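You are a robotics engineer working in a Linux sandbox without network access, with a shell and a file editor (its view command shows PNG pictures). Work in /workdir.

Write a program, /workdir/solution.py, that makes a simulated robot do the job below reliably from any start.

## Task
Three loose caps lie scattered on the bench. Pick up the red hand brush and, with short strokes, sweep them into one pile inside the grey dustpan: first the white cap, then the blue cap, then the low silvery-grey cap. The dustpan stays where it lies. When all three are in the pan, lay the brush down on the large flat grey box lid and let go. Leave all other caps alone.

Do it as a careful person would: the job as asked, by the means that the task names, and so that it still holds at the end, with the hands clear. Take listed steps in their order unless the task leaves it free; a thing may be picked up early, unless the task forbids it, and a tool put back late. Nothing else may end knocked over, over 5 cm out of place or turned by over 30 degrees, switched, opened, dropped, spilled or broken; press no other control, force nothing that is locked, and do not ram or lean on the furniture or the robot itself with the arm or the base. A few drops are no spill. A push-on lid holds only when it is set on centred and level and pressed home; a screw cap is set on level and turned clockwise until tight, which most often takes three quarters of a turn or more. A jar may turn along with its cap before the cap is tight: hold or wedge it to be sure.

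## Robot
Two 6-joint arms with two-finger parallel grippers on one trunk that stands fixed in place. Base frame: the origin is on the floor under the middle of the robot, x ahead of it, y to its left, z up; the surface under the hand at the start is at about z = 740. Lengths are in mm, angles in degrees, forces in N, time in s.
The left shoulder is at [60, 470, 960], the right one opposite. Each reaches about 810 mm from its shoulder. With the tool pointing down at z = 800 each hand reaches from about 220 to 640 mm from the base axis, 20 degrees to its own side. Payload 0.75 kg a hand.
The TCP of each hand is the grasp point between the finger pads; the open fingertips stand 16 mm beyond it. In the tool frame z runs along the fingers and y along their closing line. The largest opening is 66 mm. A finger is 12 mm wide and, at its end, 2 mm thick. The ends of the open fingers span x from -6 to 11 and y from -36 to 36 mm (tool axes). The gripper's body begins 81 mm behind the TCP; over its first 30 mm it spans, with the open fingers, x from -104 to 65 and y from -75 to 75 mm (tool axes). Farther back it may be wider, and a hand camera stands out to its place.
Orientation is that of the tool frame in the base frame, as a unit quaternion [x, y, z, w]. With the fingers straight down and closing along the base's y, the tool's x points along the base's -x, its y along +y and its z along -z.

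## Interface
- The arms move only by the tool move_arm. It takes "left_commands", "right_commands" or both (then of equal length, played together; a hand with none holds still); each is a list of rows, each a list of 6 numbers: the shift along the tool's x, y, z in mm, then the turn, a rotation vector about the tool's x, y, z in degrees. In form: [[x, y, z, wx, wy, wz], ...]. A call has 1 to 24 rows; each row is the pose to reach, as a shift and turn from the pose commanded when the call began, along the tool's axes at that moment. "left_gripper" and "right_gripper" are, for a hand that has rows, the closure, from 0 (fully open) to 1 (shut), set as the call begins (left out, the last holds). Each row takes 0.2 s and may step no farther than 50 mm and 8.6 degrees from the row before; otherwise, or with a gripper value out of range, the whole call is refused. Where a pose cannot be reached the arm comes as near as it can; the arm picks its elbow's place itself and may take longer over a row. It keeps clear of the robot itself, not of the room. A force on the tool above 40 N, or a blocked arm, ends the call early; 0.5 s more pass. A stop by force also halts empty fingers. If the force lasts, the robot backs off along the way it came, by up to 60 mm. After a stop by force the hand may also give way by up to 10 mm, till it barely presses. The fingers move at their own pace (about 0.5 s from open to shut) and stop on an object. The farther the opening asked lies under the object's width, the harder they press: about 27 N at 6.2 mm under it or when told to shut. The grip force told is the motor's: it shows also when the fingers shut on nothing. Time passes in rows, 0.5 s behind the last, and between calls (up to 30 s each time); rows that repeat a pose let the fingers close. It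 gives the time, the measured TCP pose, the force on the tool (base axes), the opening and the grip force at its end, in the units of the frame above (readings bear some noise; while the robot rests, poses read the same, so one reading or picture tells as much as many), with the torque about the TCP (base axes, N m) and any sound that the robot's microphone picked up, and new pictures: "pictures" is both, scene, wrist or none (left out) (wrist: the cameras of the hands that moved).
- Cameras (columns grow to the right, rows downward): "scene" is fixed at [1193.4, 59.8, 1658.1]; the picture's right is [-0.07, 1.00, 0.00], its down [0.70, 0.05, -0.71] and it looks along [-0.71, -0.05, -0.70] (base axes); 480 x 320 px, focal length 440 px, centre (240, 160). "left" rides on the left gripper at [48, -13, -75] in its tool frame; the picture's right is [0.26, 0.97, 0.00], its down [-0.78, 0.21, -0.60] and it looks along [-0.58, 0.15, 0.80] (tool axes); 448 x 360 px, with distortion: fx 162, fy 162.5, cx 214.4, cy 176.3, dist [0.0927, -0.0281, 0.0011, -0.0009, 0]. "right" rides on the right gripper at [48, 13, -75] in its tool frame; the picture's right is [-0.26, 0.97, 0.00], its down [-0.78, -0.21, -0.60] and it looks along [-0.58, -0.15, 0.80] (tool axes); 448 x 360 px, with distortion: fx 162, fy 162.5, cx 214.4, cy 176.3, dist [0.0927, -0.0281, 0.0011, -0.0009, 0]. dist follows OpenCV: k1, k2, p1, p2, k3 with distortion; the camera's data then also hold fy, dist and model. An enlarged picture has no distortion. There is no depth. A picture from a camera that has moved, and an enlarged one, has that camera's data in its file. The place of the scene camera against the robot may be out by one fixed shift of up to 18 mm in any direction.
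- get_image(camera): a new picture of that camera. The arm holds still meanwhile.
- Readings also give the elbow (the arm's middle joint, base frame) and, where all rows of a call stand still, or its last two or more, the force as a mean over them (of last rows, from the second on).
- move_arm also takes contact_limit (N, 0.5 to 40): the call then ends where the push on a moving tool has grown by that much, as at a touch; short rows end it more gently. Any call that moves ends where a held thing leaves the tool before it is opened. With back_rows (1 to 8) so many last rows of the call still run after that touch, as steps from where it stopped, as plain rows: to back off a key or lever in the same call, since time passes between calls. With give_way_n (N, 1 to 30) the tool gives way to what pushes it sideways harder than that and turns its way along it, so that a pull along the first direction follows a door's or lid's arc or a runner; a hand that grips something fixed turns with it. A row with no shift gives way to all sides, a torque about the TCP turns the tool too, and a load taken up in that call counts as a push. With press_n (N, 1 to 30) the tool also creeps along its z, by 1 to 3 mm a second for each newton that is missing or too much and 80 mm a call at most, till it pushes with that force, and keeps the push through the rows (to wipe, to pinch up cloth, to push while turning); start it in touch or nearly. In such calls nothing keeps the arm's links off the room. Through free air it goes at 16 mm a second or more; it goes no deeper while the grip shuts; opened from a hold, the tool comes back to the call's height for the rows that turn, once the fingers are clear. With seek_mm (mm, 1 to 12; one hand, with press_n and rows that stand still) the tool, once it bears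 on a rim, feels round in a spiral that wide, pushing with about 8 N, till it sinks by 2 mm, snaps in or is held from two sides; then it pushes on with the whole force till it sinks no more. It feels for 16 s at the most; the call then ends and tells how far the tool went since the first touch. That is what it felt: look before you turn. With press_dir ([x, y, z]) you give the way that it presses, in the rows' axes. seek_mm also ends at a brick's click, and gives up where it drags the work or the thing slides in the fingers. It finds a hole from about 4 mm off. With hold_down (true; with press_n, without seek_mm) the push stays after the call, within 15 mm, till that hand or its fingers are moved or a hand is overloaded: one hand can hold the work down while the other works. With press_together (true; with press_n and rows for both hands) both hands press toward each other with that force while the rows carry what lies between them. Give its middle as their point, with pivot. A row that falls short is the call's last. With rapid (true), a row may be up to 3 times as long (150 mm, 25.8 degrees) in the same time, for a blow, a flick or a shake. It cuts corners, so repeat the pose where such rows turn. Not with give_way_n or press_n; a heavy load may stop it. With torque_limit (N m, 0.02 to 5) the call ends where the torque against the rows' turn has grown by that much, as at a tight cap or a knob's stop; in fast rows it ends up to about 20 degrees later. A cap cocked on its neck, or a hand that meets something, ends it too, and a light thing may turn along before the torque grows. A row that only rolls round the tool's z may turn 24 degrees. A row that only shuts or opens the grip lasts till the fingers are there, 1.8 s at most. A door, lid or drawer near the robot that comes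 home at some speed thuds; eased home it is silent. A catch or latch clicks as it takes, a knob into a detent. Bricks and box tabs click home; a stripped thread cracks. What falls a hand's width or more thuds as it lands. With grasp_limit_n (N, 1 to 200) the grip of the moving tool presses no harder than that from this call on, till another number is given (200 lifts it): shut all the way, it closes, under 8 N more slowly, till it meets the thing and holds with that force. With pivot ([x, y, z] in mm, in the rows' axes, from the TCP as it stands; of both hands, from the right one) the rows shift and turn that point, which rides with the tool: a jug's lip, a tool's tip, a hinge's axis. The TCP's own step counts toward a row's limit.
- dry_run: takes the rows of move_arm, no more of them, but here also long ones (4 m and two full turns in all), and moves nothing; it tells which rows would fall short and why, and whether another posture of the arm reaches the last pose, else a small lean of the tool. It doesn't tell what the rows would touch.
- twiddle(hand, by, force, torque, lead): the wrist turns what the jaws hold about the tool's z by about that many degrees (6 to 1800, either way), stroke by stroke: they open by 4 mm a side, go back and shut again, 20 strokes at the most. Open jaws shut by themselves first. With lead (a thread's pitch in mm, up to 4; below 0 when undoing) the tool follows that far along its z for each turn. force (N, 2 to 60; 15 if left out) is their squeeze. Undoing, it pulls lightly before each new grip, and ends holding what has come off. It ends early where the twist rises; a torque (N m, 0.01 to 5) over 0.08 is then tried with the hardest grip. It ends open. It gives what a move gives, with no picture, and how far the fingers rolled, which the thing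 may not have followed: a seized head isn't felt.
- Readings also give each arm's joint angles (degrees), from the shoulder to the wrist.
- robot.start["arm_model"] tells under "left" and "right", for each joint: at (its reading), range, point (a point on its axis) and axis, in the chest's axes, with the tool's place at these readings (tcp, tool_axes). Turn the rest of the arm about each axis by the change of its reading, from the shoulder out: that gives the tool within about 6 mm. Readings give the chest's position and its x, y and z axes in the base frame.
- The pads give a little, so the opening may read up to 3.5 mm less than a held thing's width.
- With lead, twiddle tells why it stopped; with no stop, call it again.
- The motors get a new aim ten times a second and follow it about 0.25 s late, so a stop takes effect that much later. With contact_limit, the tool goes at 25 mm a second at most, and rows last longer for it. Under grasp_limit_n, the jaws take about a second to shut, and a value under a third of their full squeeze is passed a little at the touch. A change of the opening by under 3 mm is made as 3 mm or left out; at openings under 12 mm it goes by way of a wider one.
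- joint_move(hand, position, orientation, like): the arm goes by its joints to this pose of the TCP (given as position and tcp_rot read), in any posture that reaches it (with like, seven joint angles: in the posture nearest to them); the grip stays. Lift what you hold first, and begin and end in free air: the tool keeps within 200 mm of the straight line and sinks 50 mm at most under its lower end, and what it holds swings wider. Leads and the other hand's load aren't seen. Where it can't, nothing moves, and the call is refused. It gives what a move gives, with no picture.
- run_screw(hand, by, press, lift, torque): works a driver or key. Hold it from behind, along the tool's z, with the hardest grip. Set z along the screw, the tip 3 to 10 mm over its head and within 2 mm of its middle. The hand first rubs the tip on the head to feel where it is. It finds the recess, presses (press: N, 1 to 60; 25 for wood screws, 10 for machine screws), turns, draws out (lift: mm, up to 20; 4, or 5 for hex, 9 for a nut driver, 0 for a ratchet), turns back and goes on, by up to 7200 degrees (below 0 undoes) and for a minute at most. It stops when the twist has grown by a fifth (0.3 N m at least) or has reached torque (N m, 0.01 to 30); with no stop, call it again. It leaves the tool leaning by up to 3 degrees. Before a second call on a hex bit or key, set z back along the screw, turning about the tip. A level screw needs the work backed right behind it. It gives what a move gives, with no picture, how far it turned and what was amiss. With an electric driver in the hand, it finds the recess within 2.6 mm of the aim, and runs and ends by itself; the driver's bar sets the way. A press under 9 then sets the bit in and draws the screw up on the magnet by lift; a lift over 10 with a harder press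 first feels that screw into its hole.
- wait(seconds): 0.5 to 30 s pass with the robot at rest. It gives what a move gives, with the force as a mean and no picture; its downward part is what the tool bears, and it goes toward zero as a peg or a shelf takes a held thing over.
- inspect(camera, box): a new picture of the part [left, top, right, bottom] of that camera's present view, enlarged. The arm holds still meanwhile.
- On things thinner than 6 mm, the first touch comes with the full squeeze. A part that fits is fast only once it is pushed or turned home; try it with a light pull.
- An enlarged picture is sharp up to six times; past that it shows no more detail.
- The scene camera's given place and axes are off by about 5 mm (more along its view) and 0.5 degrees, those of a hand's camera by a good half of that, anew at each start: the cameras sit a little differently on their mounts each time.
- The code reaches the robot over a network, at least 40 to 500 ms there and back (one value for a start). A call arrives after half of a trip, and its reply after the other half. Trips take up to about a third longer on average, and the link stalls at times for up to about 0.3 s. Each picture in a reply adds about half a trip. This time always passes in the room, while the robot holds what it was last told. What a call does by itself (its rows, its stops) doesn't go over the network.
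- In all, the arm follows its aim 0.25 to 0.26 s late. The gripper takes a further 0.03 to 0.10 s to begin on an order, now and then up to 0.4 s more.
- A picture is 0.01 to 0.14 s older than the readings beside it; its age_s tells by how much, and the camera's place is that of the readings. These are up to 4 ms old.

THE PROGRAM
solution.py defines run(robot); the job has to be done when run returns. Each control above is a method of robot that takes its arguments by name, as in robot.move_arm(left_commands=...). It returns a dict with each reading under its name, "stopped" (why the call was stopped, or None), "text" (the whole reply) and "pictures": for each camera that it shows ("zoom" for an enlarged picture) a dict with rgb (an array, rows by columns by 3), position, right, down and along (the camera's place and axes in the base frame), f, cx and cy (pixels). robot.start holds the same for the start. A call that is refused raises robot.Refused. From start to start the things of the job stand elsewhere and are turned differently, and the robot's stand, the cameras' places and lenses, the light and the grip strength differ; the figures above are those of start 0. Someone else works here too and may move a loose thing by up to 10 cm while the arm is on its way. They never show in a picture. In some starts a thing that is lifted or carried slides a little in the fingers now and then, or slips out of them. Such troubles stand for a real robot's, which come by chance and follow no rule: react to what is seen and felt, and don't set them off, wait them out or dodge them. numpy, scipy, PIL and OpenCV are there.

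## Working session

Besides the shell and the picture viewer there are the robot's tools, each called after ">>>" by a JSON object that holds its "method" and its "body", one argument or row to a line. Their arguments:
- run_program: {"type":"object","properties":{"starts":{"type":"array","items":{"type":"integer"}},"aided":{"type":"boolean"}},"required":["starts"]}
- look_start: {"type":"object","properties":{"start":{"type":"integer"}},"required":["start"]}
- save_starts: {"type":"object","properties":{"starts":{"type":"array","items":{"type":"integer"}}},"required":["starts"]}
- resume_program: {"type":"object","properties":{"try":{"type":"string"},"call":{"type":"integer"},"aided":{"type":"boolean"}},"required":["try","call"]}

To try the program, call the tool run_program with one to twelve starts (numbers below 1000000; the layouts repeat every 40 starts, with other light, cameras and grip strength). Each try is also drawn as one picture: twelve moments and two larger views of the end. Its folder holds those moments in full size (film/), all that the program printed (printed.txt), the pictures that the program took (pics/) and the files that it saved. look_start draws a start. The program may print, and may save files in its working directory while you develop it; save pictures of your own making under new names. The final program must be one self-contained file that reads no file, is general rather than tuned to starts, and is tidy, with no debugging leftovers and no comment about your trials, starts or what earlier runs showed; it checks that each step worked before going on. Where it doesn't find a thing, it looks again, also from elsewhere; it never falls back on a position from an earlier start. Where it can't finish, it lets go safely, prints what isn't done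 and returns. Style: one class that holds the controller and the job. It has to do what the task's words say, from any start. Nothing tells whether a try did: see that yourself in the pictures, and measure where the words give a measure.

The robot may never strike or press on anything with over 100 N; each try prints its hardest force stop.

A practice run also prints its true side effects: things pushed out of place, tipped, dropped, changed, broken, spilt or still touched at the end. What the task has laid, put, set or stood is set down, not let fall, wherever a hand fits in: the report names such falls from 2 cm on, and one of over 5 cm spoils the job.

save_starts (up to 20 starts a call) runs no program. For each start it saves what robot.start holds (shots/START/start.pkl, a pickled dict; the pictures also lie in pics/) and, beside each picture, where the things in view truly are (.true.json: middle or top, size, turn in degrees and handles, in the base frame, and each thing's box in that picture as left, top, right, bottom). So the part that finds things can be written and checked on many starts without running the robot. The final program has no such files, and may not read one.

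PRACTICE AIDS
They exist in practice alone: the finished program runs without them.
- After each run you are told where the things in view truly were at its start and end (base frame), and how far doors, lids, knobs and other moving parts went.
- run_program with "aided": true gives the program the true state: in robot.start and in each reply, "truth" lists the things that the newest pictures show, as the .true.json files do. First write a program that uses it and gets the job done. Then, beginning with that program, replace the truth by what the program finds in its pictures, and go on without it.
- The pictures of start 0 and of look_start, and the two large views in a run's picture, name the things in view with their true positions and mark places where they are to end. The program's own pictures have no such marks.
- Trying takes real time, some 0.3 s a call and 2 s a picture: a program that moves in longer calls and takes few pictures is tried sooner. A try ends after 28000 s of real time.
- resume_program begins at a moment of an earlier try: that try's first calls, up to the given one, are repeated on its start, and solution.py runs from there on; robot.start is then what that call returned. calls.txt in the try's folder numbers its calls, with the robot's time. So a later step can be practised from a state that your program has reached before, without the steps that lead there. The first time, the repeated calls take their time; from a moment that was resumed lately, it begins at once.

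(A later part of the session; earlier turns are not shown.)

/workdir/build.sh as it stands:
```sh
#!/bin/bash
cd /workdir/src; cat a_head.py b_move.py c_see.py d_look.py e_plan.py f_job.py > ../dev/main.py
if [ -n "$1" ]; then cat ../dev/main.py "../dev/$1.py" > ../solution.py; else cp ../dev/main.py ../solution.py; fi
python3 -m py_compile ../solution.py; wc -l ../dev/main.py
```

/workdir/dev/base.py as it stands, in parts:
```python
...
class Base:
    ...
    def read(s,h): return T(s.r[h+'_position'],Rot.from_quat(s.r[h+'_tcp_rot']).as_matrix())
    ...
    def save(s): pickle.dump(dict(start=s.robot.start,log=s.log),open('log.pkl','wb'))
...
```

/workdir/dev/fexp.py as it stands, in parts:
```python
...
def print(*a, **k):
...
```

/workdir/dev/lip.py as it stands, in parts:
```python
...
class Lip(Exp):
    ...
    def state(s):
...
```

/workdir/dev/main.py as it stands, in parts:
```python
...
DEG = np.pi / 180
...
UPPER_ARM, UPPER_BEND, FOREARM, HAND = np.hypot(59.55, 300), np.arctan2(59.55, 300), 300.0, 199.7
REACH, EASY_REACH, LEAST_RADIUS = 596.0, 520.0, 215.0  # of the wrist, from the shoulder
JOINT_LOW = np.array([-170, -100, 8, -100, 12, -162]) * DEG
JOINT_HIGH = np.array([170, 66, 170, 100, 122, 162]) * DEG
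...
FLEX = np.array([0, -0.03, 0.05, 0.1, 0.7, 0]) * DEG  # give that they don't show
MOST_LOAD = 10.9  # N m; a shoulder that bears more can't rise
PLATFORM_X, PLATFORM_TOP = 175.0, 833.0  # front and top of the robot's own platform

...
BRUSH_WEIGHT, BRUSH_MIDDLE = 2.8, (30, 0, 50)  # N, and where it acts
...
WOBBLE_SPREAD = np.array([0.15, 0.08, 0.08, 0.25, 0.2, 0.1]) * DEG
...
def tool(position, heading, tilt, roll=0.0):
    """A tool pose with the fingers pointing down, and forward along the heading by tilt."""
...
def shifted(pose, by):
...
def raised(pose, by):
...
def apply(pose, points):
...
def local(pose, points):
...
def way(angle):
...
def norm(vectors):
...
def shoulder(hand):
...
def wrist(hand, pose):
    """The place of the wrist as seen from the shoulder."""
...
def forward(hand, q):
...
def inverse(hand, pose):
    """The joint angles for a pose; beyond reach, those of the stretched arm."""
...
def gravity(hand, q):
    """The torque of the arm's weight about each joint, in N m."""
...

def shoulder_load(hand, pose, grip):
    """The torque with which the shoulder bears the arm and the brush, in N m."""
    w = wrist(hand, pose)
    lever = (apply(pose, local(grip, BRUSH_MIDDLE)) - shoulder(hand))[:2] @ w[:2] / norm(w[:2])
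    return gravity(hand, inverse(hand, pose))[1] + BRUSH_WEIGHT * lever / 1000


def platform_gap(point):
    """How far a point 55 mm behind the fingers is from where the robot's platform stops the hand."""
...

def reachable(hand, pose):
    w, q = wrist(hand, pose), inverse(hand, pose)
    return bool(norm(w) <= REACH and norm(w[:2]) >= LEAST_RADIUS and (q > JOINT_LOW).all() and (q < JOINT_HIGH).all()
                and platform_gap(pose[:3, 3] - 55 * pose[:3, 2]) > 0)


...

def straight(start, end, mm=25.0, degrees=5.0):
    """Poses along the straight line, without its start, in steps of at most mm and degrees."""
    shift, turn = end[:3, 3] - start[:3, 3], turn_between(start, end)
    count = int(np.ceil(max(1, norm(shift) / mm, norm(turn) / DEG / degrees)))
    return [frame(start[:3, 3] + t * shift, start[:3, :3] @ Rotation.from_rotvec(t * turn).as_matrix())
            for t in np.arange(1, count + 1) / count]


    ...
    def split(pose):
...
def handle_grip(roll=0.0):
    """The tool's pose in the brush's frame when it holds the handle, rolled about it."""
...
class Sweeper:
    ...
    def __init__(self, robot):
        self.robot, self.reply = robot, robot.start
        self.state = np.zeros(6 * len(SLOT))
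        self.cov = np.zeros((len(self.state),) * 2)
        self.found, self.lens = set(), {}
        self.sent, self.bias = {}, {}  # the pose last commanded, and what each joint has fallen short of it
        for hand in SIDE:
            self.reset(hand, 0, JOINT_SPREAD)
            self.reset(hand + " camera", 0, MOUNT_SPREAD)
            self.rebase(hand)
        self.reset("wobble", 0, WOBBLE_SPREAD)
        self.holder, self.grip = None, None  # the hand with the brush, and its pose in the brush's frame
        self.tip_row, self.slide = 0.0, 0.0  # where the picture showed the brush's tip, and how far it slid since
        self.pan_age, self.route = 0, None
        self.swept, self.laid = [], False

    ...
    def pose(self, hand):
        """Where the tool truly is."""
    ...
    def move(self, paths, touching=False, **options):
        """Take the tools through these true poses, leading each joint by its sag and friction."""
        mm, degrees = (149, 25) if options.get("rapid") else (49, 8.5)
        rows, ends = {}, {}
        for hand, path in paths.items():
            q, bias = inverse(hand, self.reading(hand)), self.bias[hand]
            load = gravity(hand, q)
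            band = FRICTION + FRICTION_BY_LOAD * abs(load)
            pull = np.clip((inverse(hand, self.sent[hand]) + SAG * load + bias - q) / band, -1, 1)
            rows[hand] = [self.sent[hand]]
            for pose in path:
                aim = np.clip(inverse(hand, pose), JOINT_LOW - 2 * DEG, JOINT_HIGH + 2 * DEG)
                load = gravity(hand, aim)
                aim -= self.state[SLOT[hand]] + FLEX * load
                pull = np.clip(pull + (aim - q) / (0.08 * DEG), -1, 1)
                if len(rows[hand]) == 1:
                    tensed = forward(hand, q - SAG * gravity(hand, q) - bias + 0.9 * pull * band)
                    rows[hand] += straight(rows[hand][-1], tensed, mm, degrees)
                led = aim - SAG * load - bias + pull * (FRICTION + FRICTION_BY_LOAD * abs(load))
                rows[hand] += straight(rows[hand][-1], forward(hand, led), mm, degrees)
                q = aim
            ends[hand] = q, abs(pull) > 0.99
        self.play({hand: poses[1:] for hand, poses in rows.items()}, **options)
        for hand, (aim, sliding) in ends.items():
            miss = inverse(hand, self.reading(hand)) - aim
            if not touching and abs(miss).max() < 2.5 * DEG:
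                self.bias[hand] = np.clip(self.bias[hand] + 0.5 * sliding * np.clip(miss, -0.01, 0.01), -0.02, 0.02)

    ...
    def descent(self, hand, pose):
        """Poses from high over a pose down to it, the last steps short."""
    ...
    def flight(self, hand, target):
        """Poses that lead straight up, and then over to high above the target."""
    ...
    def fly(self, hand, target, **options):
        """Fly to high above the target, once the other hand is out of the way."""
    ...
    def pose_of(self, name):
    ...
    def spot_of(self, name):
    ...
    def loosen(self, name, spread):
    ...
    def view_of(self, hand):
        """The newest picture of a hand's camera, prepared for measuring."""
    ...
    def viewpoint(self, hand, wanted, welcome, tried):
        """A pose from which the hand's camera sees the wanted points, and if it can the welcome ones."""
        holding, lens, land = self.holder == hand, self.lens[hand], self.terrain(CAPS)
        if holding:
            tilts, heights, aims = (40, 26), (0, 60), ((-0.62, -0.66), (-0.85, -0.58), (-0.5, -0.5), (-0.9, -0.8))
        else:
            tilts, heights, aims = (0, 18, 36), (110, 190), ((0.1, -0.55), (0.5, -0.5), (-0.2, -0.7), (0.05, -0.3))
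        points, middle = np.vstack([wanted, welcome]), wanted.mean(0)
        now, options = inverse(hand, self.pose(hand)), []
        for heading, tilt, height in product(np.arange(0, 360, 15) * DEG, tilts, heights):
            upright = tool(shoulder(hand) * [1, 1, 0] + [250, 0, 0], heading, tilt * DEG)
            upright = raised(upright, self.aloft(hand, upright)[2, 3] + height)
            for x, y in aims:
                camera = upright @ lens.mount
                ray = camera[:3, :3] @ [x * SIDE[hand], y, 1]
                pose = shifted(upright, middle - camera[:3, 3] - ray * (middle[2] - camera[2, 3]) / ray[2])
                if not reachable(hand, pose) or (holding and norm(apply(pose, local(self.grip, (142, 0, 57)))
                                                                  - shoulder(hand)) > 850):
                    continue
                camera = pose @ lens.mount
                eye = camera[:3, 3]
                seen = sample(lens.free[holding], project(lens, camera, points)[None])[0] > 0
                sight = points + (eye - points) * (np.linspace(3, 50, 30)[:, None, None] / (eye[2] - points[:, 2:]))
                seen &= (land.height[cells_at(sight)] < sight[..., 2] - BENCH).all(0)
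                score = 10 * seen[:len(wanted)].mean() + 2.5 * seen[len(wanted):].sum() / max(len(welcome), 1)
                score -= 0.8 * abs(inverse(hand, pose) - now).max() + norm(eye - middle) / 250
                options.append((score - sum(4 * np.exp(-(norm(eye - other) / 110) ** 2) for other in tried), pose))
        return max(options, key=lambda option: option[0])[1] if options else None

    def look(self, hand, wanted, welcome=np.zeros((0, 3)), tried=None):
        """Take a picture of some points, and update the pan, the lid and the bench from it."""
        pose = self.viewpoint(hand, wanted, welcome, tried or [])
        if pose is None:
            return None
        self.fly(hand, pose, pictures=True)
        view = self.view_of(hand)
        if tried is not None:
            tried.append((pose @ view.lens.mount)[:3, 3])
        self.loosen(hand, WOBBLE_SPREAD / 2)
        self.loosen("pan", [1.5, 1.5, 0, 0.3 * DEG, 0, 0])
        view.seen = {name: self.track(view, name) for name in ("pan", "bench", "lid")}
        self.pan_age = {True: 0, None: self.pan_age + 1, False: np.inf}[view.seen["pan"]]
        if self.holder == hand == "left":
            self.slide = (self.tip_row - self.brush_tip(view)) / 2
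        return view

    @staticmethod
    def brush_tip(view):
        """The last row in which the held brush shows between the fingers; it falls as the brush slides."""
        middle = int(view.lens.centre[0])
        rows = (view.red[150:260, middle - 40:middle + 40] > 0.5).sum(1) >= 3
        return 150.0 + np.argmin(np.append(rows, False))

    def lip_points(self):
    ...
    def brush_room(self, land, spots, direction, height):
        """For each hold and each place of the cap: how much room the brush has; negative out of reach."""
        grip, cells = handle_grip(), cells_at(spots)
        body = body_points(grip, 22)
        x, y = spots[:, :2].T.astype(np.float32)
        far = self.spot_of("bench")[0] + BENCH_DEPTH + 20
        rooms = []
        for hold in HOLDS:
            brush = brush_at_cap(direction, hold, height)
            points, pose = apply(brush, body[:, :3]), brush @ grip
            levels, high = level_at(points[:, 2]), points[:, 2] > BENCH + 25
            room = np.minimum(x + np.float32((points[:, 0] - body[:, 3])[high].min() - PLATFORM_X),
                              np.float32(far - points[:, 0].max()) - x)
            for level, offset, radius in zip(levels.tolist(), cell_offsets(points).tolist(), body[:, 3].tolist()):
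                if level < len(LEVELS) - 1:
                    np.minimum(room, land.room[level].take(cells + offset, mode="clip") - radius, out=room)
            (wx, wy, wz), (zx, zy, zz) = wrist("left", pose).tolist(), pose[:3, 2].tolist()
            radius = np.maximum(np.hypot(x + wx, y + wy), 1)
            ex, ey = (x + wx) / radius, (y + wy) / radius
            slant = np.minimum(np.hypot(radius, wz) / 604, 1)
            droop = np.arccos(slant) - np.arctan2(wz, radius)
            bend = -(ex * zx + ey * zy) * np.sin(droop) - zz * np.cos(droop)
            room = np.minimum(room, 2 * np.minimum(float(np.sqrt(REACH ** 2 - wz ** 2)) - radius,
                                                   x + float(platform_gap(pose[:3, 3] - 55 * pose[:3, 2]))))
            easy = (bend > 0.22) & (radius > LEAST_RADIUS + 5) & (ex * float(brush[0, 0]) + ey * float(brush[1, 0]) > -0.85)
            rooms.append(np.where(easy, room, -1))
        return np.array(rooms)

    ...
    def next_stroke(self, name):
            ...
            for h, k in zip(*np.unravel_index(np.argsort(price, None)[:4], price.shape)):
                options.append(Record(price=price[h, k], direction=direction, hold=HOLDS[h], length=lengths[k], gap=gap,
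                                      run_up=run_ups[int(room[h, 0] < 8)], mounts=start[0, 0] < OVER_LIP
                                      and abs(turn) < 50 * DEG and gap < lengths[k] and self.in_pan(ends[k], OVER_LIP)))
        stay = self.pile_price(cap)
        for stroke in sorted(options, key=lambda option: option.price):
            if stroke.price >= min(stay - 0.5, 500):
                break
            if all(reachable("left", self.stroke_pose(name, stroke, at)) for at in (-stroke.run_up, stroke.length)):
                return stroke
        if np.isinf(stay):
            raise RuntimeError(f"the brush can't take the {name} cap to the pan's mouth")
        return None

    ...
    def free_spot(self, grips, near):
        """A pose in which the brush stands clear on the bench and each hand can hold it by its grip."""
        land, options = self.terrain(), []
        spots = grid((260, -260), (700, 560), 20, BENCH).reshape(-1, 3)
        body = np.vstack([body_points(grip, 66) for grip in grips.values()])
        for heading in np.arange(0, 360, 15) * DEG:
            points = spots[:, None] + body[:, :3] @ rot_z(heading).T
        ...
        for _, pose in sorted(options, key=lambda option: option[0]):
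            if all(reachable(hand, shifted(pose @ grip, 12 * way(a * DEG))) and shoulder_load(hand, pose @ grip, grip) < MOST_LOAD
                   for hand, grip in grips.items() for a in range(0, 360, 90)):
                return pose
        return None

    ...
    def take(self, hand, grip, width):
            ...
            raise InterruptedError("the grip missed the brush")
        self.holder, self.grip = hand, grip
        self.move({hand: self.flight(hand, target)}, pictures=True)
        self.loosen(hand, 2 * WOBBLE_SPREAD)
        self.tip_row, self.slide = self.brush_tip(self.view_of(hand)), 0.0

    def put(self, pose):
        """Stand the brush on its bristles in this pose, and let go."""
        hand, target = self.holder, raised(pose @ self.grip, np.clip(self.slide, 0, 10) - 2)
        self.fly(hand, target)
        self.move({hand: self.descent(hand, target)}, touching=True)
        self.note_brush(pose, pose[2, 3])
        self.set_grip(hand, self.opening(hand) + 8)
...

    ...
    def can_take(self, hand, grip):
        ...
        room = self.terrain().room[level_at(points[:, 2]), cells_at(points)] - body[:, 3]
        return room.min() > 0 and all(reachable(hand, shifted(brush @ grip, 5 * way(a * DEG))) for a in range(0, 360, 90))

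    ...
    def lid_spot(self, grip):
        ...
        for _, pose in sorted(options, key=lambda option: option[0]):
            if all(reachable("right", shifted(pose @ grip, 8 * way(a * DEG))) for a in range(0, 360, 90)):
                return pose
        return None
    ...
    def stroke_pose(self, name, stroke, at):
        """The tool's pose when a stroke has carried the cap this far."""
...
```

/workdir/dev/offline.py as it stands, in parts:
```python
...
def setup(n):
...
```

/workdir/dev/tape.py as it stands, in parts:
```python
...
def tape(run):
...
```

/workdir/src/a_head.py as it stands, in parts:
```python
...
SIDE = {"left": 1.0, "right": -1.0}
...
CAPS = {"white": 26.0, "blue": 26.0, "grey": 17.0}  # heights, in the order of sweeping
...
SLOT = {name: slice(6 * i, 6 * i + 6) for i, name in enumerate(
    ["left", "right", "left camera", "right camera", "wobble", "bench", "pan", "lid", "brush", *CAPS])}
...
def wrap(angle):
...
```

```bash
cd /workdir && python3 - <<'EOF'
import re
def sub(path, old, new, count=1):
    s = open(path).read()
    assert s.count(old) >= 1, (path, old)
    if count == 1: assert s.count(old) == 1, (path, old, s.count(old))
    open(path, "w").write(s.replace(old, new))
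A, B, D, E, F = ("src/%s.py" % n for n in "a_head b_move d_look e_plan f_job".split())
sub(A, "MOST_LOAD = 10.9  # N m; a shoulder that bears more can't rise\n",
       "STALL_LOAD, MOST_LOAD = 12.35, 11.9  # N m: under which a shoulder can't rise, and the most it is given\n")
sub(A, '''def shoulder_load(hand, pose, grip):
    """The torque with which the shoulder bears the arm and the brush, in N m."""
    w = wrist(hand, pose)
    lever = (apply(pose, local(grip, BRUSH_MIDDLE)) - shoulder(hand))[:2] @ w[:2] / norm(w[:2])
    return gravity(hand, inverse(hand, pose))[1] + BRUSH_WEIGHT * lever / 1000
''', '''def shoulder_load(hand, pose, grip, x=0.0, y=0.0):
    """The torque, in N m, with which the shoulder bears arm and brush when the pose is shifted by x and y."""
    wx, wy, wz = wrist(hand, pose).tolist()
    radius = np.maximum(np.hypot(x + wx, y + wy), 1)
    elbow = UPPER_ARM * np.cos(np.arccos(np.minimum(np.hypot(radius, wz) / 605.8, 1)) + np.arctan2(wz, radius))
    weight, moment = 12.75, 8.83 * pose[:3, :3] @ [-15, 0, 85]
    if grip is not None:
        weight, moment = weight + BRUSH_WEIGHT, moment + BRUSH_WEIGHT * pose[:3, :3] @ (local(grip, BRUSH_MIDDLE) + [0, 0, HAND])
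    return (8.63 * elbow + weight * radius + (float(moment[0]) * (x + wx) + float(moment[1]) * (y + wy)) / radius) / 1000
''')
sub(A, '''def reachable(hand, pose):
    w, q = wrist(hand, pose), inverse(hand, pose)
    return bool(norm(w) <= REACH and norm(w[:2]) >= LEAST_RADIUS and (q > JOINT_LOW).all() and (q < JOINT_HIGH).all()
                and platform_gap(pose[:3, 3] - 55 * pose[:3, 2]) > 0)
''', '''def reachable(hand, pose, grip=None):
    """Whether the hand can go to a pose and back, with the brush if a grip is given."""
    w, q = wrist(hand, pose), inverse(hand, pose)
    return bool(norm(w) <= REACH and norm(w[:2]) >= LEAST_RADIUS and (q > JOINT_LOW).all() and (q < JOINT_HIGH).all()
                and platform_gap(pose[:3, 3] - 55 * pose[:3, 2]) > 0 and shoulder_load(hand, pose, grip) < MOST_LOAD)
''')
sub(A, "def straight(start, end, mm=25.0, degrees=5.0):", "def straight(start, end, mm, degrees, least=1):")
sub(A, "np.ceil(max(1, norm(shift) / mm", "np.ceil(max(1, least, norm(shift) / mm")
sub(B, '''                rows[hand] += straight(rows[hand][-1], forward(hand, led), mm, degrees)
''', '''                spare = STALL_LOAD - shoulder_load(hand, pose, self.grip if self.holder == hand else None)
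                slowed = 1 if options.get("rapid") else (q[1] - aim[1]) / DEG / max(0.8, 2.6 * spare)
                rows[hand] += straight(rows[hand][-1], forward(hand, led), mm, degrees, slowed)
''')
sub(B, "self.tip_row, self.slide = 0.0, 0.0", "self.tip_row, self.slide = None, 0.0")
sub(D, '''                if not reachable(hand, pose) or (holding and norm(apply(pose, local(self.grip, (142, 0, 57)))
                                                                  - shoulder(hand)) > 850):
''', '''                if not reachable(hand, pose, self.grip if holding else None):
''')
sub(D, '''        if self.holder == hand == "left":
            self.slide = (self.tip_row - self.brush_tip(view)) / 2
        return view

    @staticmethod
    def brush_tip(view):
        """The last row in which the held brush shows between the fingers; it falls as the brush slides."""
        middle = int(view.lens.centre[0])
        rows = (view.red[150:260, middle - 40:middle + 40] > 0.5).sum(1) >= 3
        return 150.0 + np.argmin(np.append(rows, False))
''', '''        self.note_slide(view)
        return view

    def note_slide(self, view):
        """The last row in which the handle shows between the fingers falls as the brush slides in them."""
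        if self.holder == view.hand == "left":
            middle = int(view.lens.centre[0])
            rows = (view.red[150:260, middle - 40:middle + 40] > 0.5).sum(1) >= 3
            row = 150 + np.argmin(np.append(rows, False))
            self.tip_row = self.tip_row or row
            self.slide = (self.tip_row - row) / 2
''')
sub(E, '''            easy = (bend > 0.22)''', '''            room = np.minimum(room, 100 * (MOST_LOAD - shoulder_load("left", pose, grip, x, y)))
            easy = (bend > 0.22)''')
sub(E, '''reachable("left", self.stroke_pose(name, stroke, at)) for''', '''reachable("left", self.stroke_pose(name, stroke, at), handle_grip()) for''')
sub(E, '''reachable(hand, shifted(pose @ grip, 12 * way(a * DEG))) and shoulder_load(hand, pose @ grip, grip) < MOST_LOAD
''', '''reachable(hand, shifted(pose @ grip, 12 * way(a * DEG)), grip)
''')
sub(F, '''        self.holder, self.grip = hand, grip
        self.move({hand: self.flight(hand, target)}, pictures=True)
        self.loosen(hand, 2 * WOBBLE_SPREAD)
        self.tip_row, self.slide = self.brush_tip(self.view_of(hand)), 0.0
''', '''        self.holder, self.grip, self.tip_row, self.slide = hand, grip, None, 0.0
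        self.loosen(hand, 2 * WOBBLE_SPREAD)
        self.move({hand: self.flight(hand, target)}, pictures=True)
        self.note_slide(self.view_of(hand))
''')
sub(F, '''        hand, target = self.holder, raised(pose @ self.grip, np.clip(self.slide, 0, 10) - 2)
        self.fly(hand, target)
        self.move({hand: self.descent(hand, target)}, touching=True)
''', '''        hand, target = self.holder, raised(pose @ self.grip, np.clip(self.slide, 0, 10) - 3)
        self.fly(hand, target)
        self.move({hand: self.descent(hand, target)}, touching=True)
        for _ in range(2):
            short = self.pose(hand)[2, 3] - target[2, 3]
            if short > 4:
                self.move({hand: [raised(target, -min(short, 12))]}, touching=True)
''')
sub(F, "shifted(brush @ grip, 5 * way(a * DEG))) for", "shifted(brush @ grip, 5 * way(a * DEG)), grip) for")
sub(F, "shifted(pose @ grip, 8 * way(a * DEG))) for", "shifted(pose @ grip, 8 * way(a * DEG)), grip) for")
EOF
grep -n "straight(" src/*.py; cp dev/main.py /tmp/main_old.py; ./build.sh dbg; cd dev; python3 - <<'EOF'
import main, importlib.util, numpy as np
spec = importlib.util.spec_from_file_location("old", "/tmp/main_old.py"); old = importlib.util.module_from_spec(spec); spec.loader.exec_module(old)
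for p,h in (((700,300,800),0),((500,100,800),-1),((400,-100,900),1.)):
    P = main.tool(p,h,0.7); print(main.shoulder_load("left",P,main.handle_grip()), old.shoulder_load("left",P,main.handle_grip()), main.shoulder_load("left",P,None), main.gravity("left",main.inverse("left",P))[1])
EOF
cat offline.py
```

```text
src/a_head.py:230:def straight(start, end, mm, degrees, least=1):
src/b_move.py:81:                    rows[hand] += straight(rows[hand][-1], tensed, mm, degrees)
src/b_move.py:85:                rows[hand] += straight(rows[hand][-1], forward(hand, led), mm, degrees, slowed)
1420 ../dev/main.py
11.83695866329828 11.844850864170995 9.78964976269304 9.797541963565756
10.126239003088491 10.142566201866602 8.330165392347125 8.346492591125235
13.303116854310435 11.658802269165538 11.588506143798563 9.944191558653664
import sys,time,pickle; sys.path.insert(0,'/workdir/dev')
from main import *
from common import load
from plantest import LEFT,FRONT
np.set_printoptions(precision=1,suppress=True,linewidth=200)
def truth(tr):
    g=lambda k:[t for t in tr if t['name']==k]; o={}
    r=sorted(g('ribbed cap'),key=lambda c:-c['centre'][0])+g('short-shot cap')
    for n,c in zip(CAPS,r): o[n]=np.array([*c['centre'][:2],0])
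    p=g('dustpan')[0]; a=p['yaw']*DEG; o['pan']=np.array([*(p['centre'][:2]+171.5*way(a)[:2]),a+np.pi])
    for n,k in(('lid','packing box lid'),('brush','hand brush')): p=g(k)[0]; o[n]=np.array([*p['centre'][:2],p['yaw']*DEG])
    return o
def setup(n):
    d,t=load(n); s=Sweeper(Record(start=d)); tr=truth(t); tr['bench']=np.array([min(FRONT[n],tr['grey'][0]-16),LEFT[n],0])
    for k,v in tr.items(): s.state[SLOT[k]]=[*v[:2],BENCH,v[2],0,0]; s.found.add(k)
    for h in SIDE: s.view_of(h)
    return s
def simulate(n,noise=3,show=False):
    s=setup(n); rng=np.random.default_rng(n); o=f'{n:2d}'; t=time.time()
    for name in CAPS:
        k=0; first=None
        try:
            while k<40:
                st=s.next_stroke(name)
                if st is None: break
                if first is None: first=st.price
                L=st.length
                if st.mounts: L=st.gap+FLICK_TO/np.cos(st.direction-s.state[SLOT['pan']][3]) if st.gap<LIP_GAP+10 else st.gap-LIP_GAP
                if show: print(name,s.spot_of(name)[:2],local(s.pose_of('pan'),s.spot_of(name))[:2],'turn %d L %d'%(wrap(st.direction-s.state[SLOT['pan']][3])/DEG,L),st.hold/[1,1,DEG,DEG],st.mounts,round(st.price,1))
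                s.state[SLOT[name]][:3]+=L*way(st.direction)+np.r_[rng.normal(0,noise,2),0]; k+=1
        except RuntimeError as e: o+=f' | {name} FAIL after {k}'; break
        s.swept.append(name); o+=f' | {k:2d} ({first:3.0f}) {local(s.pose_of("pan"),s.spot_of(name))[:2].round()}'
    print(o,f'{time.time()-t:.0f}s',flush=True)
if __name__=='__main__':
    for n in sys.argv[1:]: simulate(int(n.strip('v')),show='v' in n)
```

```bash
cd /workdir/dev && export OMP_NUM_THREADS=1 && (python3 offline.py $(seq 0 19) > /tmp/off_a.txt 2>&1 &) ; cd /workdir/dev && (python3 offline.py $(seq 20 39) > /tmp/off_b.txt 2>&1 &) ; sleep 1; echo started
```

```text
started
```

>>> {"method": "run_program", "body": {
  "starts": [0,3],
  "aided": true
}}

```text
start 0: the program ran to its end; ended at 280 s after 92 calls; force stops 0; side effects: none; picture: runs/034_start0/film.png
truly, at the start (base frame, mm): hand brush middle [349.0, -351.0, 779.0], turned -46.0 degrees; ribbed cap middle [607.0, -54.0, 753.0], turned -121.0 degrees; dustpan middle [494.0, 318.0, 772.0], turned -87.0 degrees; ribbed cap middle [436.0, -46.0, 753.0], turned 19.0 degrees; short-shot cap middle [331.0, 56.0, 748.0], turned 116.0 degrees; packing box lid middle [620.0, -324.0, 749.0], turned 85.0 degrees; left bench drawer middle [383.0, 100.0, 616.0], slid to 0.0 (shut 0.0, open 360.0)
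truly, at the end (base frame, mm): hand brush middle [617.0, -312.0, 797.0], turned 101.0 degrees; ribbed cap middle [474.0, 292.0, 757.0], turned -98.0 degrees; dustpan middle [494.0, 318.0, 772.0], turned -87.0 degrees; ribbed cap middle [521.0, 258.0, 757.0], turned 27.0 degrees; short-shot cap middle [473.0, 227.0, 753.0], turned 111.0 degrees; packing box lid middle [620.0, -324.0, 749.0], turned 85.0 degrees; marker pen middle [540.0, -700.0, 749.0], turned -70.0 degrees
truly, parts that move: left bench drawer slides from 0 (shut) to 360 (open) mm: 0 at the start, 0 to 0 on the way, 0 at the end; mould cleaner spray button slides from 0 (shut) to 3 (open) mm: -0 at the start, -0 to -0 on the way, -0 at the end; power off button slides from 0 (shut) to 3 (open) mm: -0 at the start, -0 to -0 on the way, -0 at the end; power on button slides from 0 (shut) to 3 (open) mm: -0 at the start, -0 to -0 on the way, -0 at the end
calls 92 swept 3 laid True wall 184

start 3: the program ran to its end; ended at 28 s after 6 calls; force stops 0; side effects: none; picture: runs/034_start3/film.png
truly, at the start (base frame, mm): hand brush middle [240.0, -185.0, 779.0], turned -80.0 degrees; ribbed cap middle [566.0, -104.0, 753.0], turned 4.0 degrees; dustpan middle [425.0, 294.0, 772.0], turned -91.0 degrees; ribbed cap middle [337.0, -46.0, 753.0], turned 156.0 degrees; short-shot cap middle [269.0, 49.0, 748.0], turned -76.0 degrees; packing box lid middle [540.0, -340.0, 749.0], turned -90.0 degrees
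truly, at the end (base frame, mm): hand brush middle [240.0, -185.0, 779.0], turned -80.0 degrees; ribbed cap middle [566.0, -104.0, 753.0], turned 4.0 degrees; dustpan middle [425.0, 294.0, 772.0], turned -91.0 degrees; ribbed cap middle [337.0, -46.0, 753.0], turned 156.0 degrees; short-shot cap middle [269.0, 49.0, 748.0], turned -76.0 degrees; packing box lid middle [540.0, -340.0, 749.0], turned -90.0 degrees; marker pen middle [440.0, -700.0, 749.0], turned -70.0 degrees; sponge middle [540.0, -690.0, 756.0]
truly, parts that move: mould cleaner spray button slides from 0 (shut) to 3 (open) mm: -0 at the start, -0 to -0 on the way, -0 at the end
stopping: the brush lies on its side or back; not done: the white cap isn't in the pan, the blue cap isn't in the pan, the grey cap isn't in the pan, the brush isn't on the lid
calls 6 swept 0 laid False wall 20
```

```bash
cd /workdir && grep -v "look\|track_caps\|sweep_stroke" runs/034_start0/log.txt | cut -c1-170; cat /tmp/off_a.txt /tmp/off_b.txt
```

```text
[5 17s] survey 
   brush[ 348 -350]/-45/r0/z-0 e[-1  1]/0.7
   pan[503 149]/93 e[0 3]/-0.3
   lid[ 621 -323]/85 e[1 1]/-0.3
   bench[226 453]/0
   white[609 -54] e[2 0]
   blue[434 -46] e[-2  0]
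   grey[335  49] e[ 4 -7]
   offs [-0.3 -0.3 -0.2  0.  -0.  -0.8  0.6 -0.2 -0.2 -1.9 -0.6  2.8]
[7 34s] check_brush right True brush[ 347 -349]/-46/r0/z-1 e[-2  2]/0.4
[11 43s] take right w 33.2 tip None
[16 53s] put brush[ 360 -160]/-75/r0/z0 e[3 5]/-0.0
[18 60s] check_brush left True brush[ 353 -154]/-74/r0/z1 e[-4 11]/0.6
[22 68s] take left w 19.2 tip 260
[23 71s] find_cap white[607 -51] e[0 3] pan[502 150]/93 e[-1  4]/-0.2 age 3 slide 0.0 w 19.2
[23 71s] next_stroke white at [-206.4  -94.8] dir 78 turn -15 L 110.0 hold [  1. 116.  14. -28.]  price 12.3
[26 82s] find_cap white[632  62] e[-2  2] pan[501 150]/93 e[-2  4]/-0.2 age 0 slide 0.0 w 19.2 OFF along 6 side -1
[26 82s] next_stroke white at [ -94.2 -126.9] dir -177 turn 90 L 95.0 hold [ -1. 116.  14. -28.]  price 8.7
[29 94s] find_cap white[549  55] e[0 3] pan[502 149]/93 e[-1  2]/-0.3 age 0 slide 0.0 w 19.2 OFF along -11 side 3
[29 94s] next_stroke white at [-95.8 -42.4] dir 100 turn 8 L 55.0 hold [  1.  60.   3. -14.]  price 6.3
[32 105s] find_cap white[532 110] e[-6 -2] pan[503 147]/93 e[0 0]/-0.4 age 0 slide 0.0 w 18.9 OFF along 2 side 7
[32 105s] next_stroke white at [-37.7 -27.7] dir 93 turn 0 L 105.0 hold [ 1. 92.  3.  0.] MOUNT gap 9 price 4.8
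[36 114s] find_cap white[538 135] e[ 2 -1] pan[503 147]/93 e[0 0]/-0.4 age 0 slide 0.0 w 18.9 OFF along -0 side -7
[36 114s] next_stroke white at [-12.9 -33.8] dir 115 turn 22 L 90.0 hold [ 1. 92.  3.  0.]  price 3.3
[39 123s] find_cap white[507 216] e[16  2] pan[505 146]/93 e[ 2 -1]/-0.5 age 0 slide 0.0 w 18.9 OFF along -4 side -6
[39 123s] next_stroke white at [70.  -4.9] dir 100 turn 7 L 70.0 hold [ 1. 60.  3.  0.]  price 1.6
[42 132s] find_cap white[479 285] e[1 1] pan[505 145]/93 e[ 2 -2]/-0.4 age 0 slide 0.0 w 18.9 OFF along 3 side 15
[42 132s] next_stroke white at [140.8  19.2] stays
[43 134s] find_cap blue[428 -52] e[-8 -6] pan[505 145]/93 e[ 2 -2]/-0.4 age 1 slide 0.0 w 18.9
[43 134s] next_stroke blue at [-193.4   85.2] dir 40 turn -52 L 120.0 hold [  1. 120.  25.   0.]  price 9.0
[46 145s] find_cap blue[519  30] e[-3  1] pan[504 146]/93 e[1 0]/-0.3 age 0 slide 0.0 w 18.9 OFF along 3 side 4
[46 145s] next_stroke blue at [-116.5   -9.5] dir 78 turn -15 L 80.0 hold [ 1. 60.  3.  0.]  price 6.2
[49 155s] find_cap blue[538 107] e[-2 -3] pan[504 145]/93 e[ 1 -2]/-0.3 age 0 slide 0.0 w 18.6 OFF along -2 side -2
[49 155s] next_stroke blue at [-39.8 -31.6] dir 93 turn 0 L 100.0 hold [ 1. 92.  3.  0.] MOUNT gap 11 price 4.7
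[53 164s] find_cap blue[538 133] e[-1 -3] pan[504 144]/93 e[ 1 -2]/-0.5 age 0 slide 0.0 w 18.6 OFF along -1 side -2
[53 164s] next_stroke blue at [-13.2 -33.8] dir 100 turn 8 L 120.0 hold [ 1. 92.  3.  0.]  price 2.3
[56 173s] find_cap blue[515 251] e[-1 -1] pan[504 144]/93 e[ 1 -2]/-0.3 age 0 slide 0.0 w 18.6 OFF along 1 side 2
[56 173s] next_stroke blue at [106.5 -16.1] stays
[57 175s] find_cap grey[321  53] e[-10  -3] pan[504 144]/93 e[ 1 -2]/-0.3 age 1 slide 0.0 w 18.6
[57 175s] next_stroke grey at [-82.1 187. ] dir -5 turn -97 L 120.0 hold [  1.  25.   3. -14.]  price 9.2
[60 189s] find_cap grey[446  48] e[3 3] pan[503 145]/93 e[ 0 -2]/-0.3 age 0 slide 0.0 w 18.6 OFF along 5 side 5
[60 189s] next_stroke grey at [-94.1  61.4] dir 70 turn -22 L 60.0 hold [ 1. 60.  3. 14.]  price 6.8
[63 200s] find_cap grey[456 100] e[-8 -2] pan[504 145]/93 e[ 1 -2]/-0.2 age 0 slide 0.0 w 18.6 OFF along -7 side 8
[63 200s] next_stroke grey at [-41.9  50.4] dir 85 turn -7 L 35.0 hold [ 1. 60.  3.  0.] MOUNT gap 13 price 6.0
[67 209s] find_cap grey[463 134] e[-5  1] pan[505 146]/93 e[ 2 -1]/-0.1 age 0 slide 0.0 w 18.6 OFF along 5 side -4
[67 209s] next_stroke grey at [-10.3  42.4] dir 85 turn -7 L 100.0 hold [ 1. 25.  3. 14.]  price 2.1
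[70 218s] find_cap grey[471 225] e[-2 -2] pan[505 145]/93 e[ 2 -2]/-0.0 age 0 slide 0.0 w 18.6 OFF along -9 side -1
[70 218s] next_stroke grey at [81.  29.8] stays
[75 230s] put brush[400 -20]/0/r0/z0 e[-13  -6]/0.0
[78 239s] find_lid lid[ 620 -323]/85 e[0 1]/-0.3
[79 246s] check_brush right True brush[409 -17]/-1/r0/z-1 e[-4 -3]/-1.3
[83 256s] take right w 32.5 tip None
[88 268s] put brush[ 619 -323]/100/r0/z18 e[  2 -11]/-1.4
[90 274s] find_brush brush[ 601 -333]/-77/r-90/z27 e[-16 -21]/-177.7
[91 277s] find_lid lid[ 619 -324]/85 e[-1  0]/-0.5
 0 |  6 ( 12) [146.   4.] |  4 (  9) [108.  31.] |  5 ( 10) [ 85. -19.] 14s
 1 | 10 ( 21) [140.  -3.] |  8 ( 18) [102. -35.] |  8 ( 17) [85. 15.] 29s
 2 | 11 ( 30) [146.  -0.] |  7 ( 15) [105. -17.] |  9 ( 22) [83. 32.] 21s
 3 |  7 ( 16) [142.  -1.] |  4 (  9) [101.   7.] |  5 ( 12) [ 81. -31.] 15s
 4 | white FAIL after 0 2s
 5 | 12 ( 32) [143.  -8.] |  7 ( 30) [103. -21.] | 12 ( 39) [87.  0.] 24s
 6 |  5 ( 17) [141.  -7.] |  6 ( 19) [96.  4.] | 10 ( 28) [ 91. -56.] 17s
 7 |  9 ( 20) [147.  -8.] |  7 ( 21) [112.  41.] |  8 ( 24) [90. -3.] 18s
 8 |  5 ( 12) [148.   8.] |  3 (  9) [112. -33.] |  5 ( 13) [89. 17.] 12s
 9 | 10 ( 24) [139.   8.] |  6 ( 13) [111. -34.] |  5 ( 14) [86. 14.] 16s
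10 | white FAIL after 0 2s
11 |  5 ( 11) [136.  -7.] |  5 ( 12) [99. 20.] |  7 ( 16) [ 82. -28.] 17s
12 |  6 ( 13) [145.   6.] |  3 (  9) [113. -26.] |  4 ( 10) [87. 21.] 13s
20 |  4 (  9) [143.   2.] |  3 ( 10) [103.  35.] |  7 ( 15) [86. -5.] 13s
21 |  9 ( 18) [149.  -2.] |  8 ( 18) [105. -37.] |  5 ( 13) [81.  7.] 27s
22 |  7 ( 14) [151.  -2.] |  5 ( 11) [108. -36.] |  4 ( 11) [94.  5.] 16s
23 |  9 ( 18) [135.  -4.] |  7 ( 16) [101. -43.] |  7 ( 17) [84. 26.] 19s
24 | white FAIL after 0 2s
25 |  8 ( 18) [145.   9.] |  6 ( 13) [101. -31.] |  5 ( 13) [89. 17.] 17s
26 |  9 ( 18) [144.  -2.] |  7 ( 17) [115. -33.] |  9 ( 20) [97.  8.] 20s
27 | 10 ( 24) [141.  -4.] |  5 ( 16) [ 96. -46.] |  5 ( 12) [93.  5.] 16s
28 |  5 ( 10) [143.  -3.] |  4 ( 10) [103. -25.] |  4 ( 10) [93. 26.] 13s
29 | 13 ( 34) [143.  -5.] |  4 ( 11) [100. -47.] |  5 ( 11) [83. 11.] 16s
30 | 11 ( 25) [147.   8.] |  8 ( 20) [107. -21.] |  8 ( 19) [83. 18.] 23s
31 | white FAIL after 0 2s
32 |  7 ( 20) [138.   2.] |  7 ( 16) [106. -53.] |  9 ( 24) [93.  4.] 18s
33 | white FAIL after 0 2s
```

View /workdir/runs/034_start0/film.png

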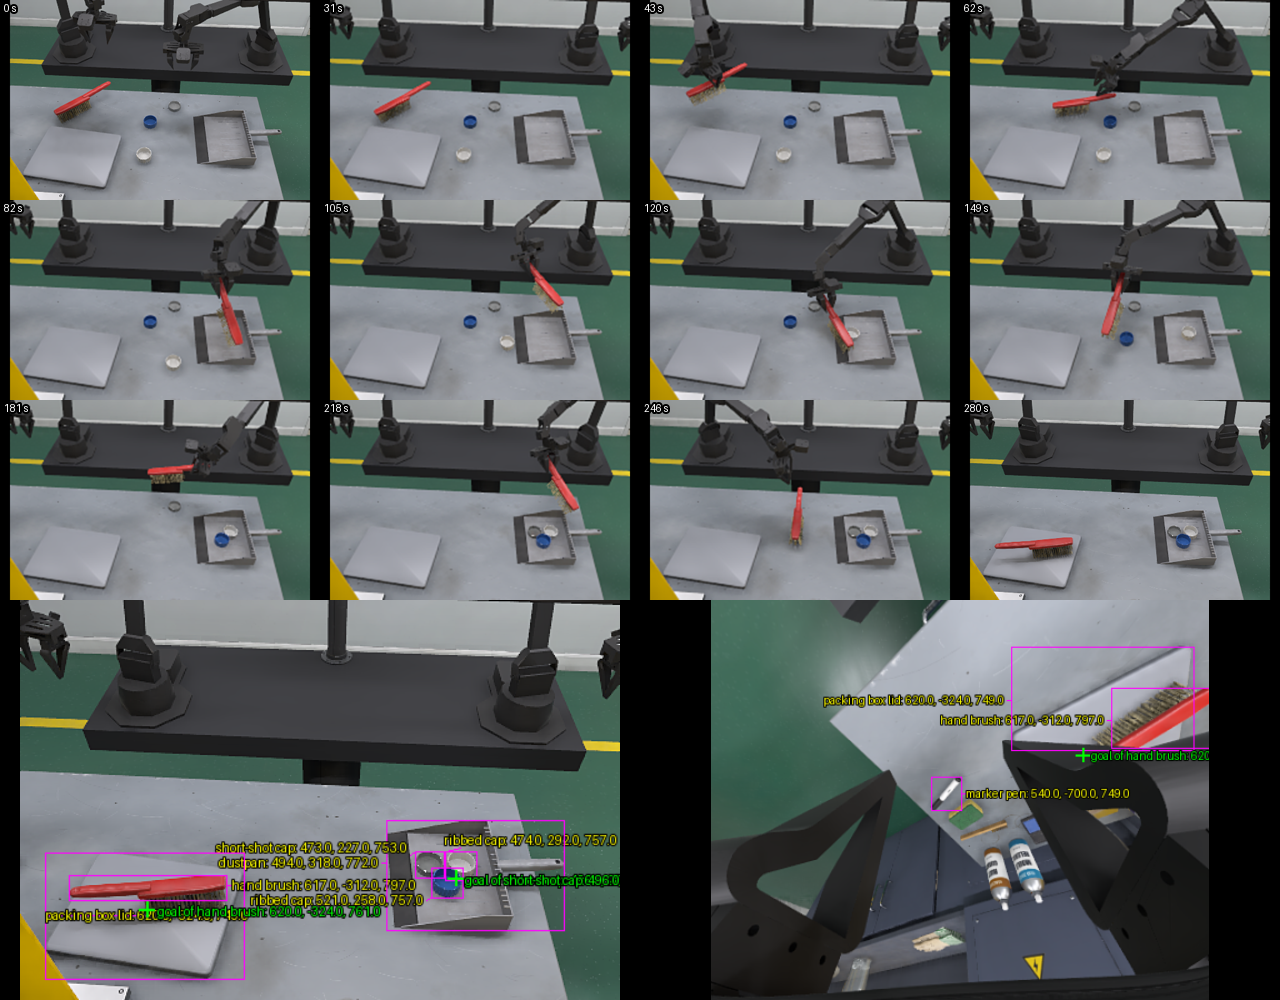

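```bash
cd /workdir/dev && sleep 100; tail -n 7 /tmp/off_a.txt; tail -n 6 /tmp/off_b.txt; cat > lay.py <<'EOF'
from offline import *
from PIL import Image, ImageDraw
def draw(s, n, S=0.42, extra=None):
    W, H = int(1250*S), int(900*S); im = Image.new("RGB", (W, H), "white"); d = ImageDraw.Draw(im)
    P = lambda p: ((p[1] + 550) * S, (p[0]) * S)
    b = s.spot_of("bench")
    d.polygon([P((b[0], -550)), P((b[0], b[1])), P((b[0]+715, b[1])), P((b[0]+715, -550))], fill=(225,225,225))
    d.polygon([P((0,-550)),P((0,600)),P((175,600)),P((175,-550))], fill=(120,120,120))
    def box(pose, x0,x1,y0,y1,c): d.polygon([P(p) for p in apply(pose, [(x0,y0,0),(x1,y0,0),(x1,y1,0),(x0,y1,0)])], fill=c, outline="black")
    box(s.pose_of("lid"), -159,159,-119,119,(190,190,200)); pan=s.pose_of("pan")
    box(pan,0,219,-122,122,(170,170,170)); box(pan,0,46,-122,122,(90,90,90)); box(pan,219,343,-12,12,(170,170,170))
    box(s.pose_of("brush"),-142,142,-11,11,"red"); box(s.pose_of("brush"),-28,142,-18,18,"red")
    for k,c in zip(CAPS,("white","blue","grey")):
        x,y=P(s.spot_of(k)); d.ellipse([x-29*S,y-29*S,x+29*S,y+29*S],fill=c,outline="black")
    for h in SIDE:
        x,y=P(shoulder(h))
        for r in (590,850): d.ellipse([x-r*S,y-r*S,x+r*S,y+r*S],outline="green" if h=="left" else "orange")
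    d.text((5,5),str(n),fill="yellow")
    if extra: extra(d,P)
    return im
if __name__=="__main__":
    ns=[int(a) for a in sys.argv[1:]]; ims=[draw(setup(n),n) for n in ns]; w,h=ims[0].size
    o=Image.new("RGB",(3*w,h*((len(ns)+2)//3)),"white")
    for i,im in enumerate(ims): o.paste(im,(i%3*w,i//3*h))
    o.save("/workdir/pics/z.png")
    for n in ns:
        s=setup(n); print(n,"pan",s.state[SLOT["pan"]][[0,1]],round(wrap(s.state[SLOT["pan"]][3])/DEG),"bench",s.spot_of("bench")[:2],*[s.spot_of(k)[:2] for k in CAPS])
EOF
python3 lay.py 4 10 24 31 33 37
```

```text
12 |  6 ( 13) [145.   6.] |  3 (  9) [113. -26.] |  4 ( 10) [87. 21.] 13s
13 | 11 ( 22) [142.  19.] |  8 ( 18) [101.   1.] |  9 ( 21) [86. 47.] 21s
14 |  9 ( 19) [140.   0.] |  6 ( 13) [111. -43.] |  6 ( 14) [86. -0.] 17s
15 | 15 ( 39) [144.  -9.] |  9 ( 21) [103. -49.] |  6 ( 13) [ 81. -11.] 21s
16 |  8 ( 20) [145.   0.] |  5 ( 11) [107. -42.] |  5 ( 13) [82.  9.] 15s
17 | 17 ( 68) [147.  -5.] | 14 ( 55) [107. -31.] |  9 ( 34) [83. 14.] 25s
18 | 21 ( 65) [141.  -2.] | 18 ( 55) [92. 12.] | 14 ( 43) [ 87. -49.] 30s
34 |  8 ( 17) [143.  -9.] |  5 ( 14) [106. -45.] |  5 ( 15) [81. -8.] 16s
35 | 11 ( 41) [143.  -7.] |  6 ( 22) [104.  12.] |  8 ( 25) [ 89. -29.] 19s
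36 | 11 ( 46) [143. -10.] |  8 ( 39) [104. -51.] |  4 ( 26) [93. -4.] 18s
37 | white FAIL after 0 2s
38 |  7 ( 22) [144.   6.] |  5 ( 12) [104. -19.] |  7 ( 18) [78. 22.] 16s
39 | 12 ( 31) [140.   5.] |  9 ( 29) [104. -33.] | 10 ( 27) [86.  5.] 21s
4 pan [652.5 444.4] -118 bench [226. 496.] [526. -41.] [400.  10.] [264.  94.]
10 pan [728.3 466. ] -121 bench [226. 480.] [593.  33.] [450.  10.] [345. 107.]
24 pan [608.2 304.7] -66 bench [218. 364.] [ 661. -135.] [ 432. -140.] [323. -49.]
31 pan [611.7 435.8] -102 bench [178. 444.] [ 636. -111.] [400. -40.] [225.  39.]
33 pan [633.9 548.8] -95 bench [230. 556.] [615.  75.] [430.  73.] [397. 164.]
37 pan [649.4 301.1] -136 bench [184. 412.] [ 619. -124.] [ 402. -101.] [263. -11.]
```

View /workdir/pics/z.png

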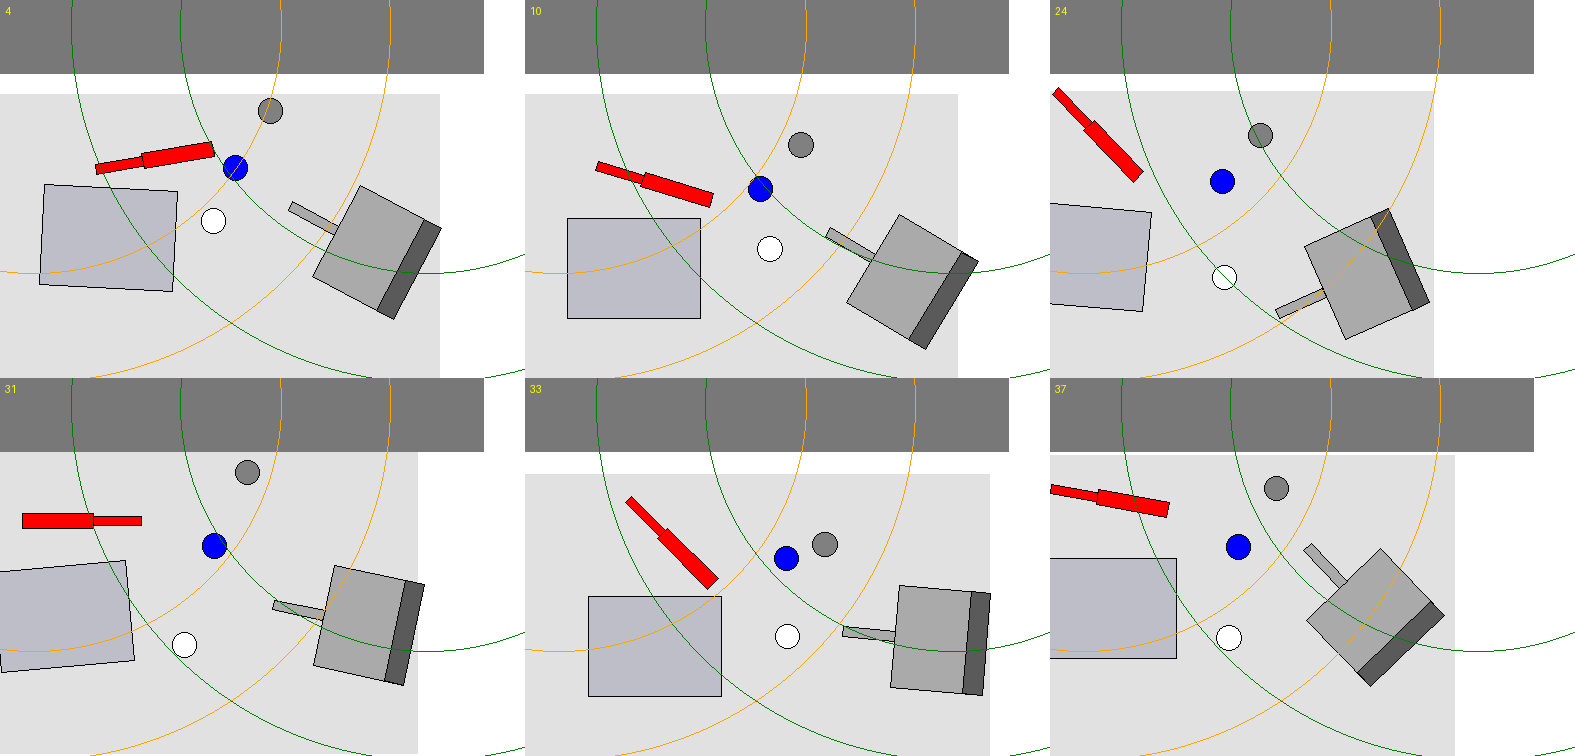

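```bash
cd /workdir/dev && cat tape.py | head -40; python3 - <<'EOF'
import sys; sys.path.insert(0,'.')
from tape import tape
import numpy as np
from PIL import Image
T = tape("034_start0")
ims=[T[i][2]["pictures"]["left"]["rgb"] for i in (22,23,57)]
Image.fromarray(np.hstack(ims)).save("/workdir/pics/z.png")
EOF
```

```text
import pickle,sys,numpy as np
sys.path.insert(0,'/workdir/dev')
from main import *
np.set_printoptions(precision=1,suppress=True,linewidth=220)
def tape(run):
    f=open(f'/workdir/runs/{run}/tape.pkl','rb'); o=[]
    while True:
        try: o.append(pickle.load(f))
        except Exception: return o
def pose_in(r,h): return frame(r[h+'_position'],Rotation.from_quat(r[h+'_tcp_rot']).as_matrix())
if __name__=='__main__':
    T=tape(sys.argv[1]); h=sys.argv[2]
    for i in range(int(sys.argv[3]),min(len(T),int(sys.argv[4]))):
        n,k,r=T[i]; p=pose_in(r,h)
        print(i,r['time_s'],'rows',len(k.get(h+'_commands',[])),p[:3,3],'reach %.0f'%norm(wrist(h,p)),np.array(r[h+'_joint angles'])[[0,1,3,4,5,6]],'F',np.array(r[h+'_wrist_force']),'w',r[h+'_gripper_width'],(r['stopped'] or '')[:18])
```

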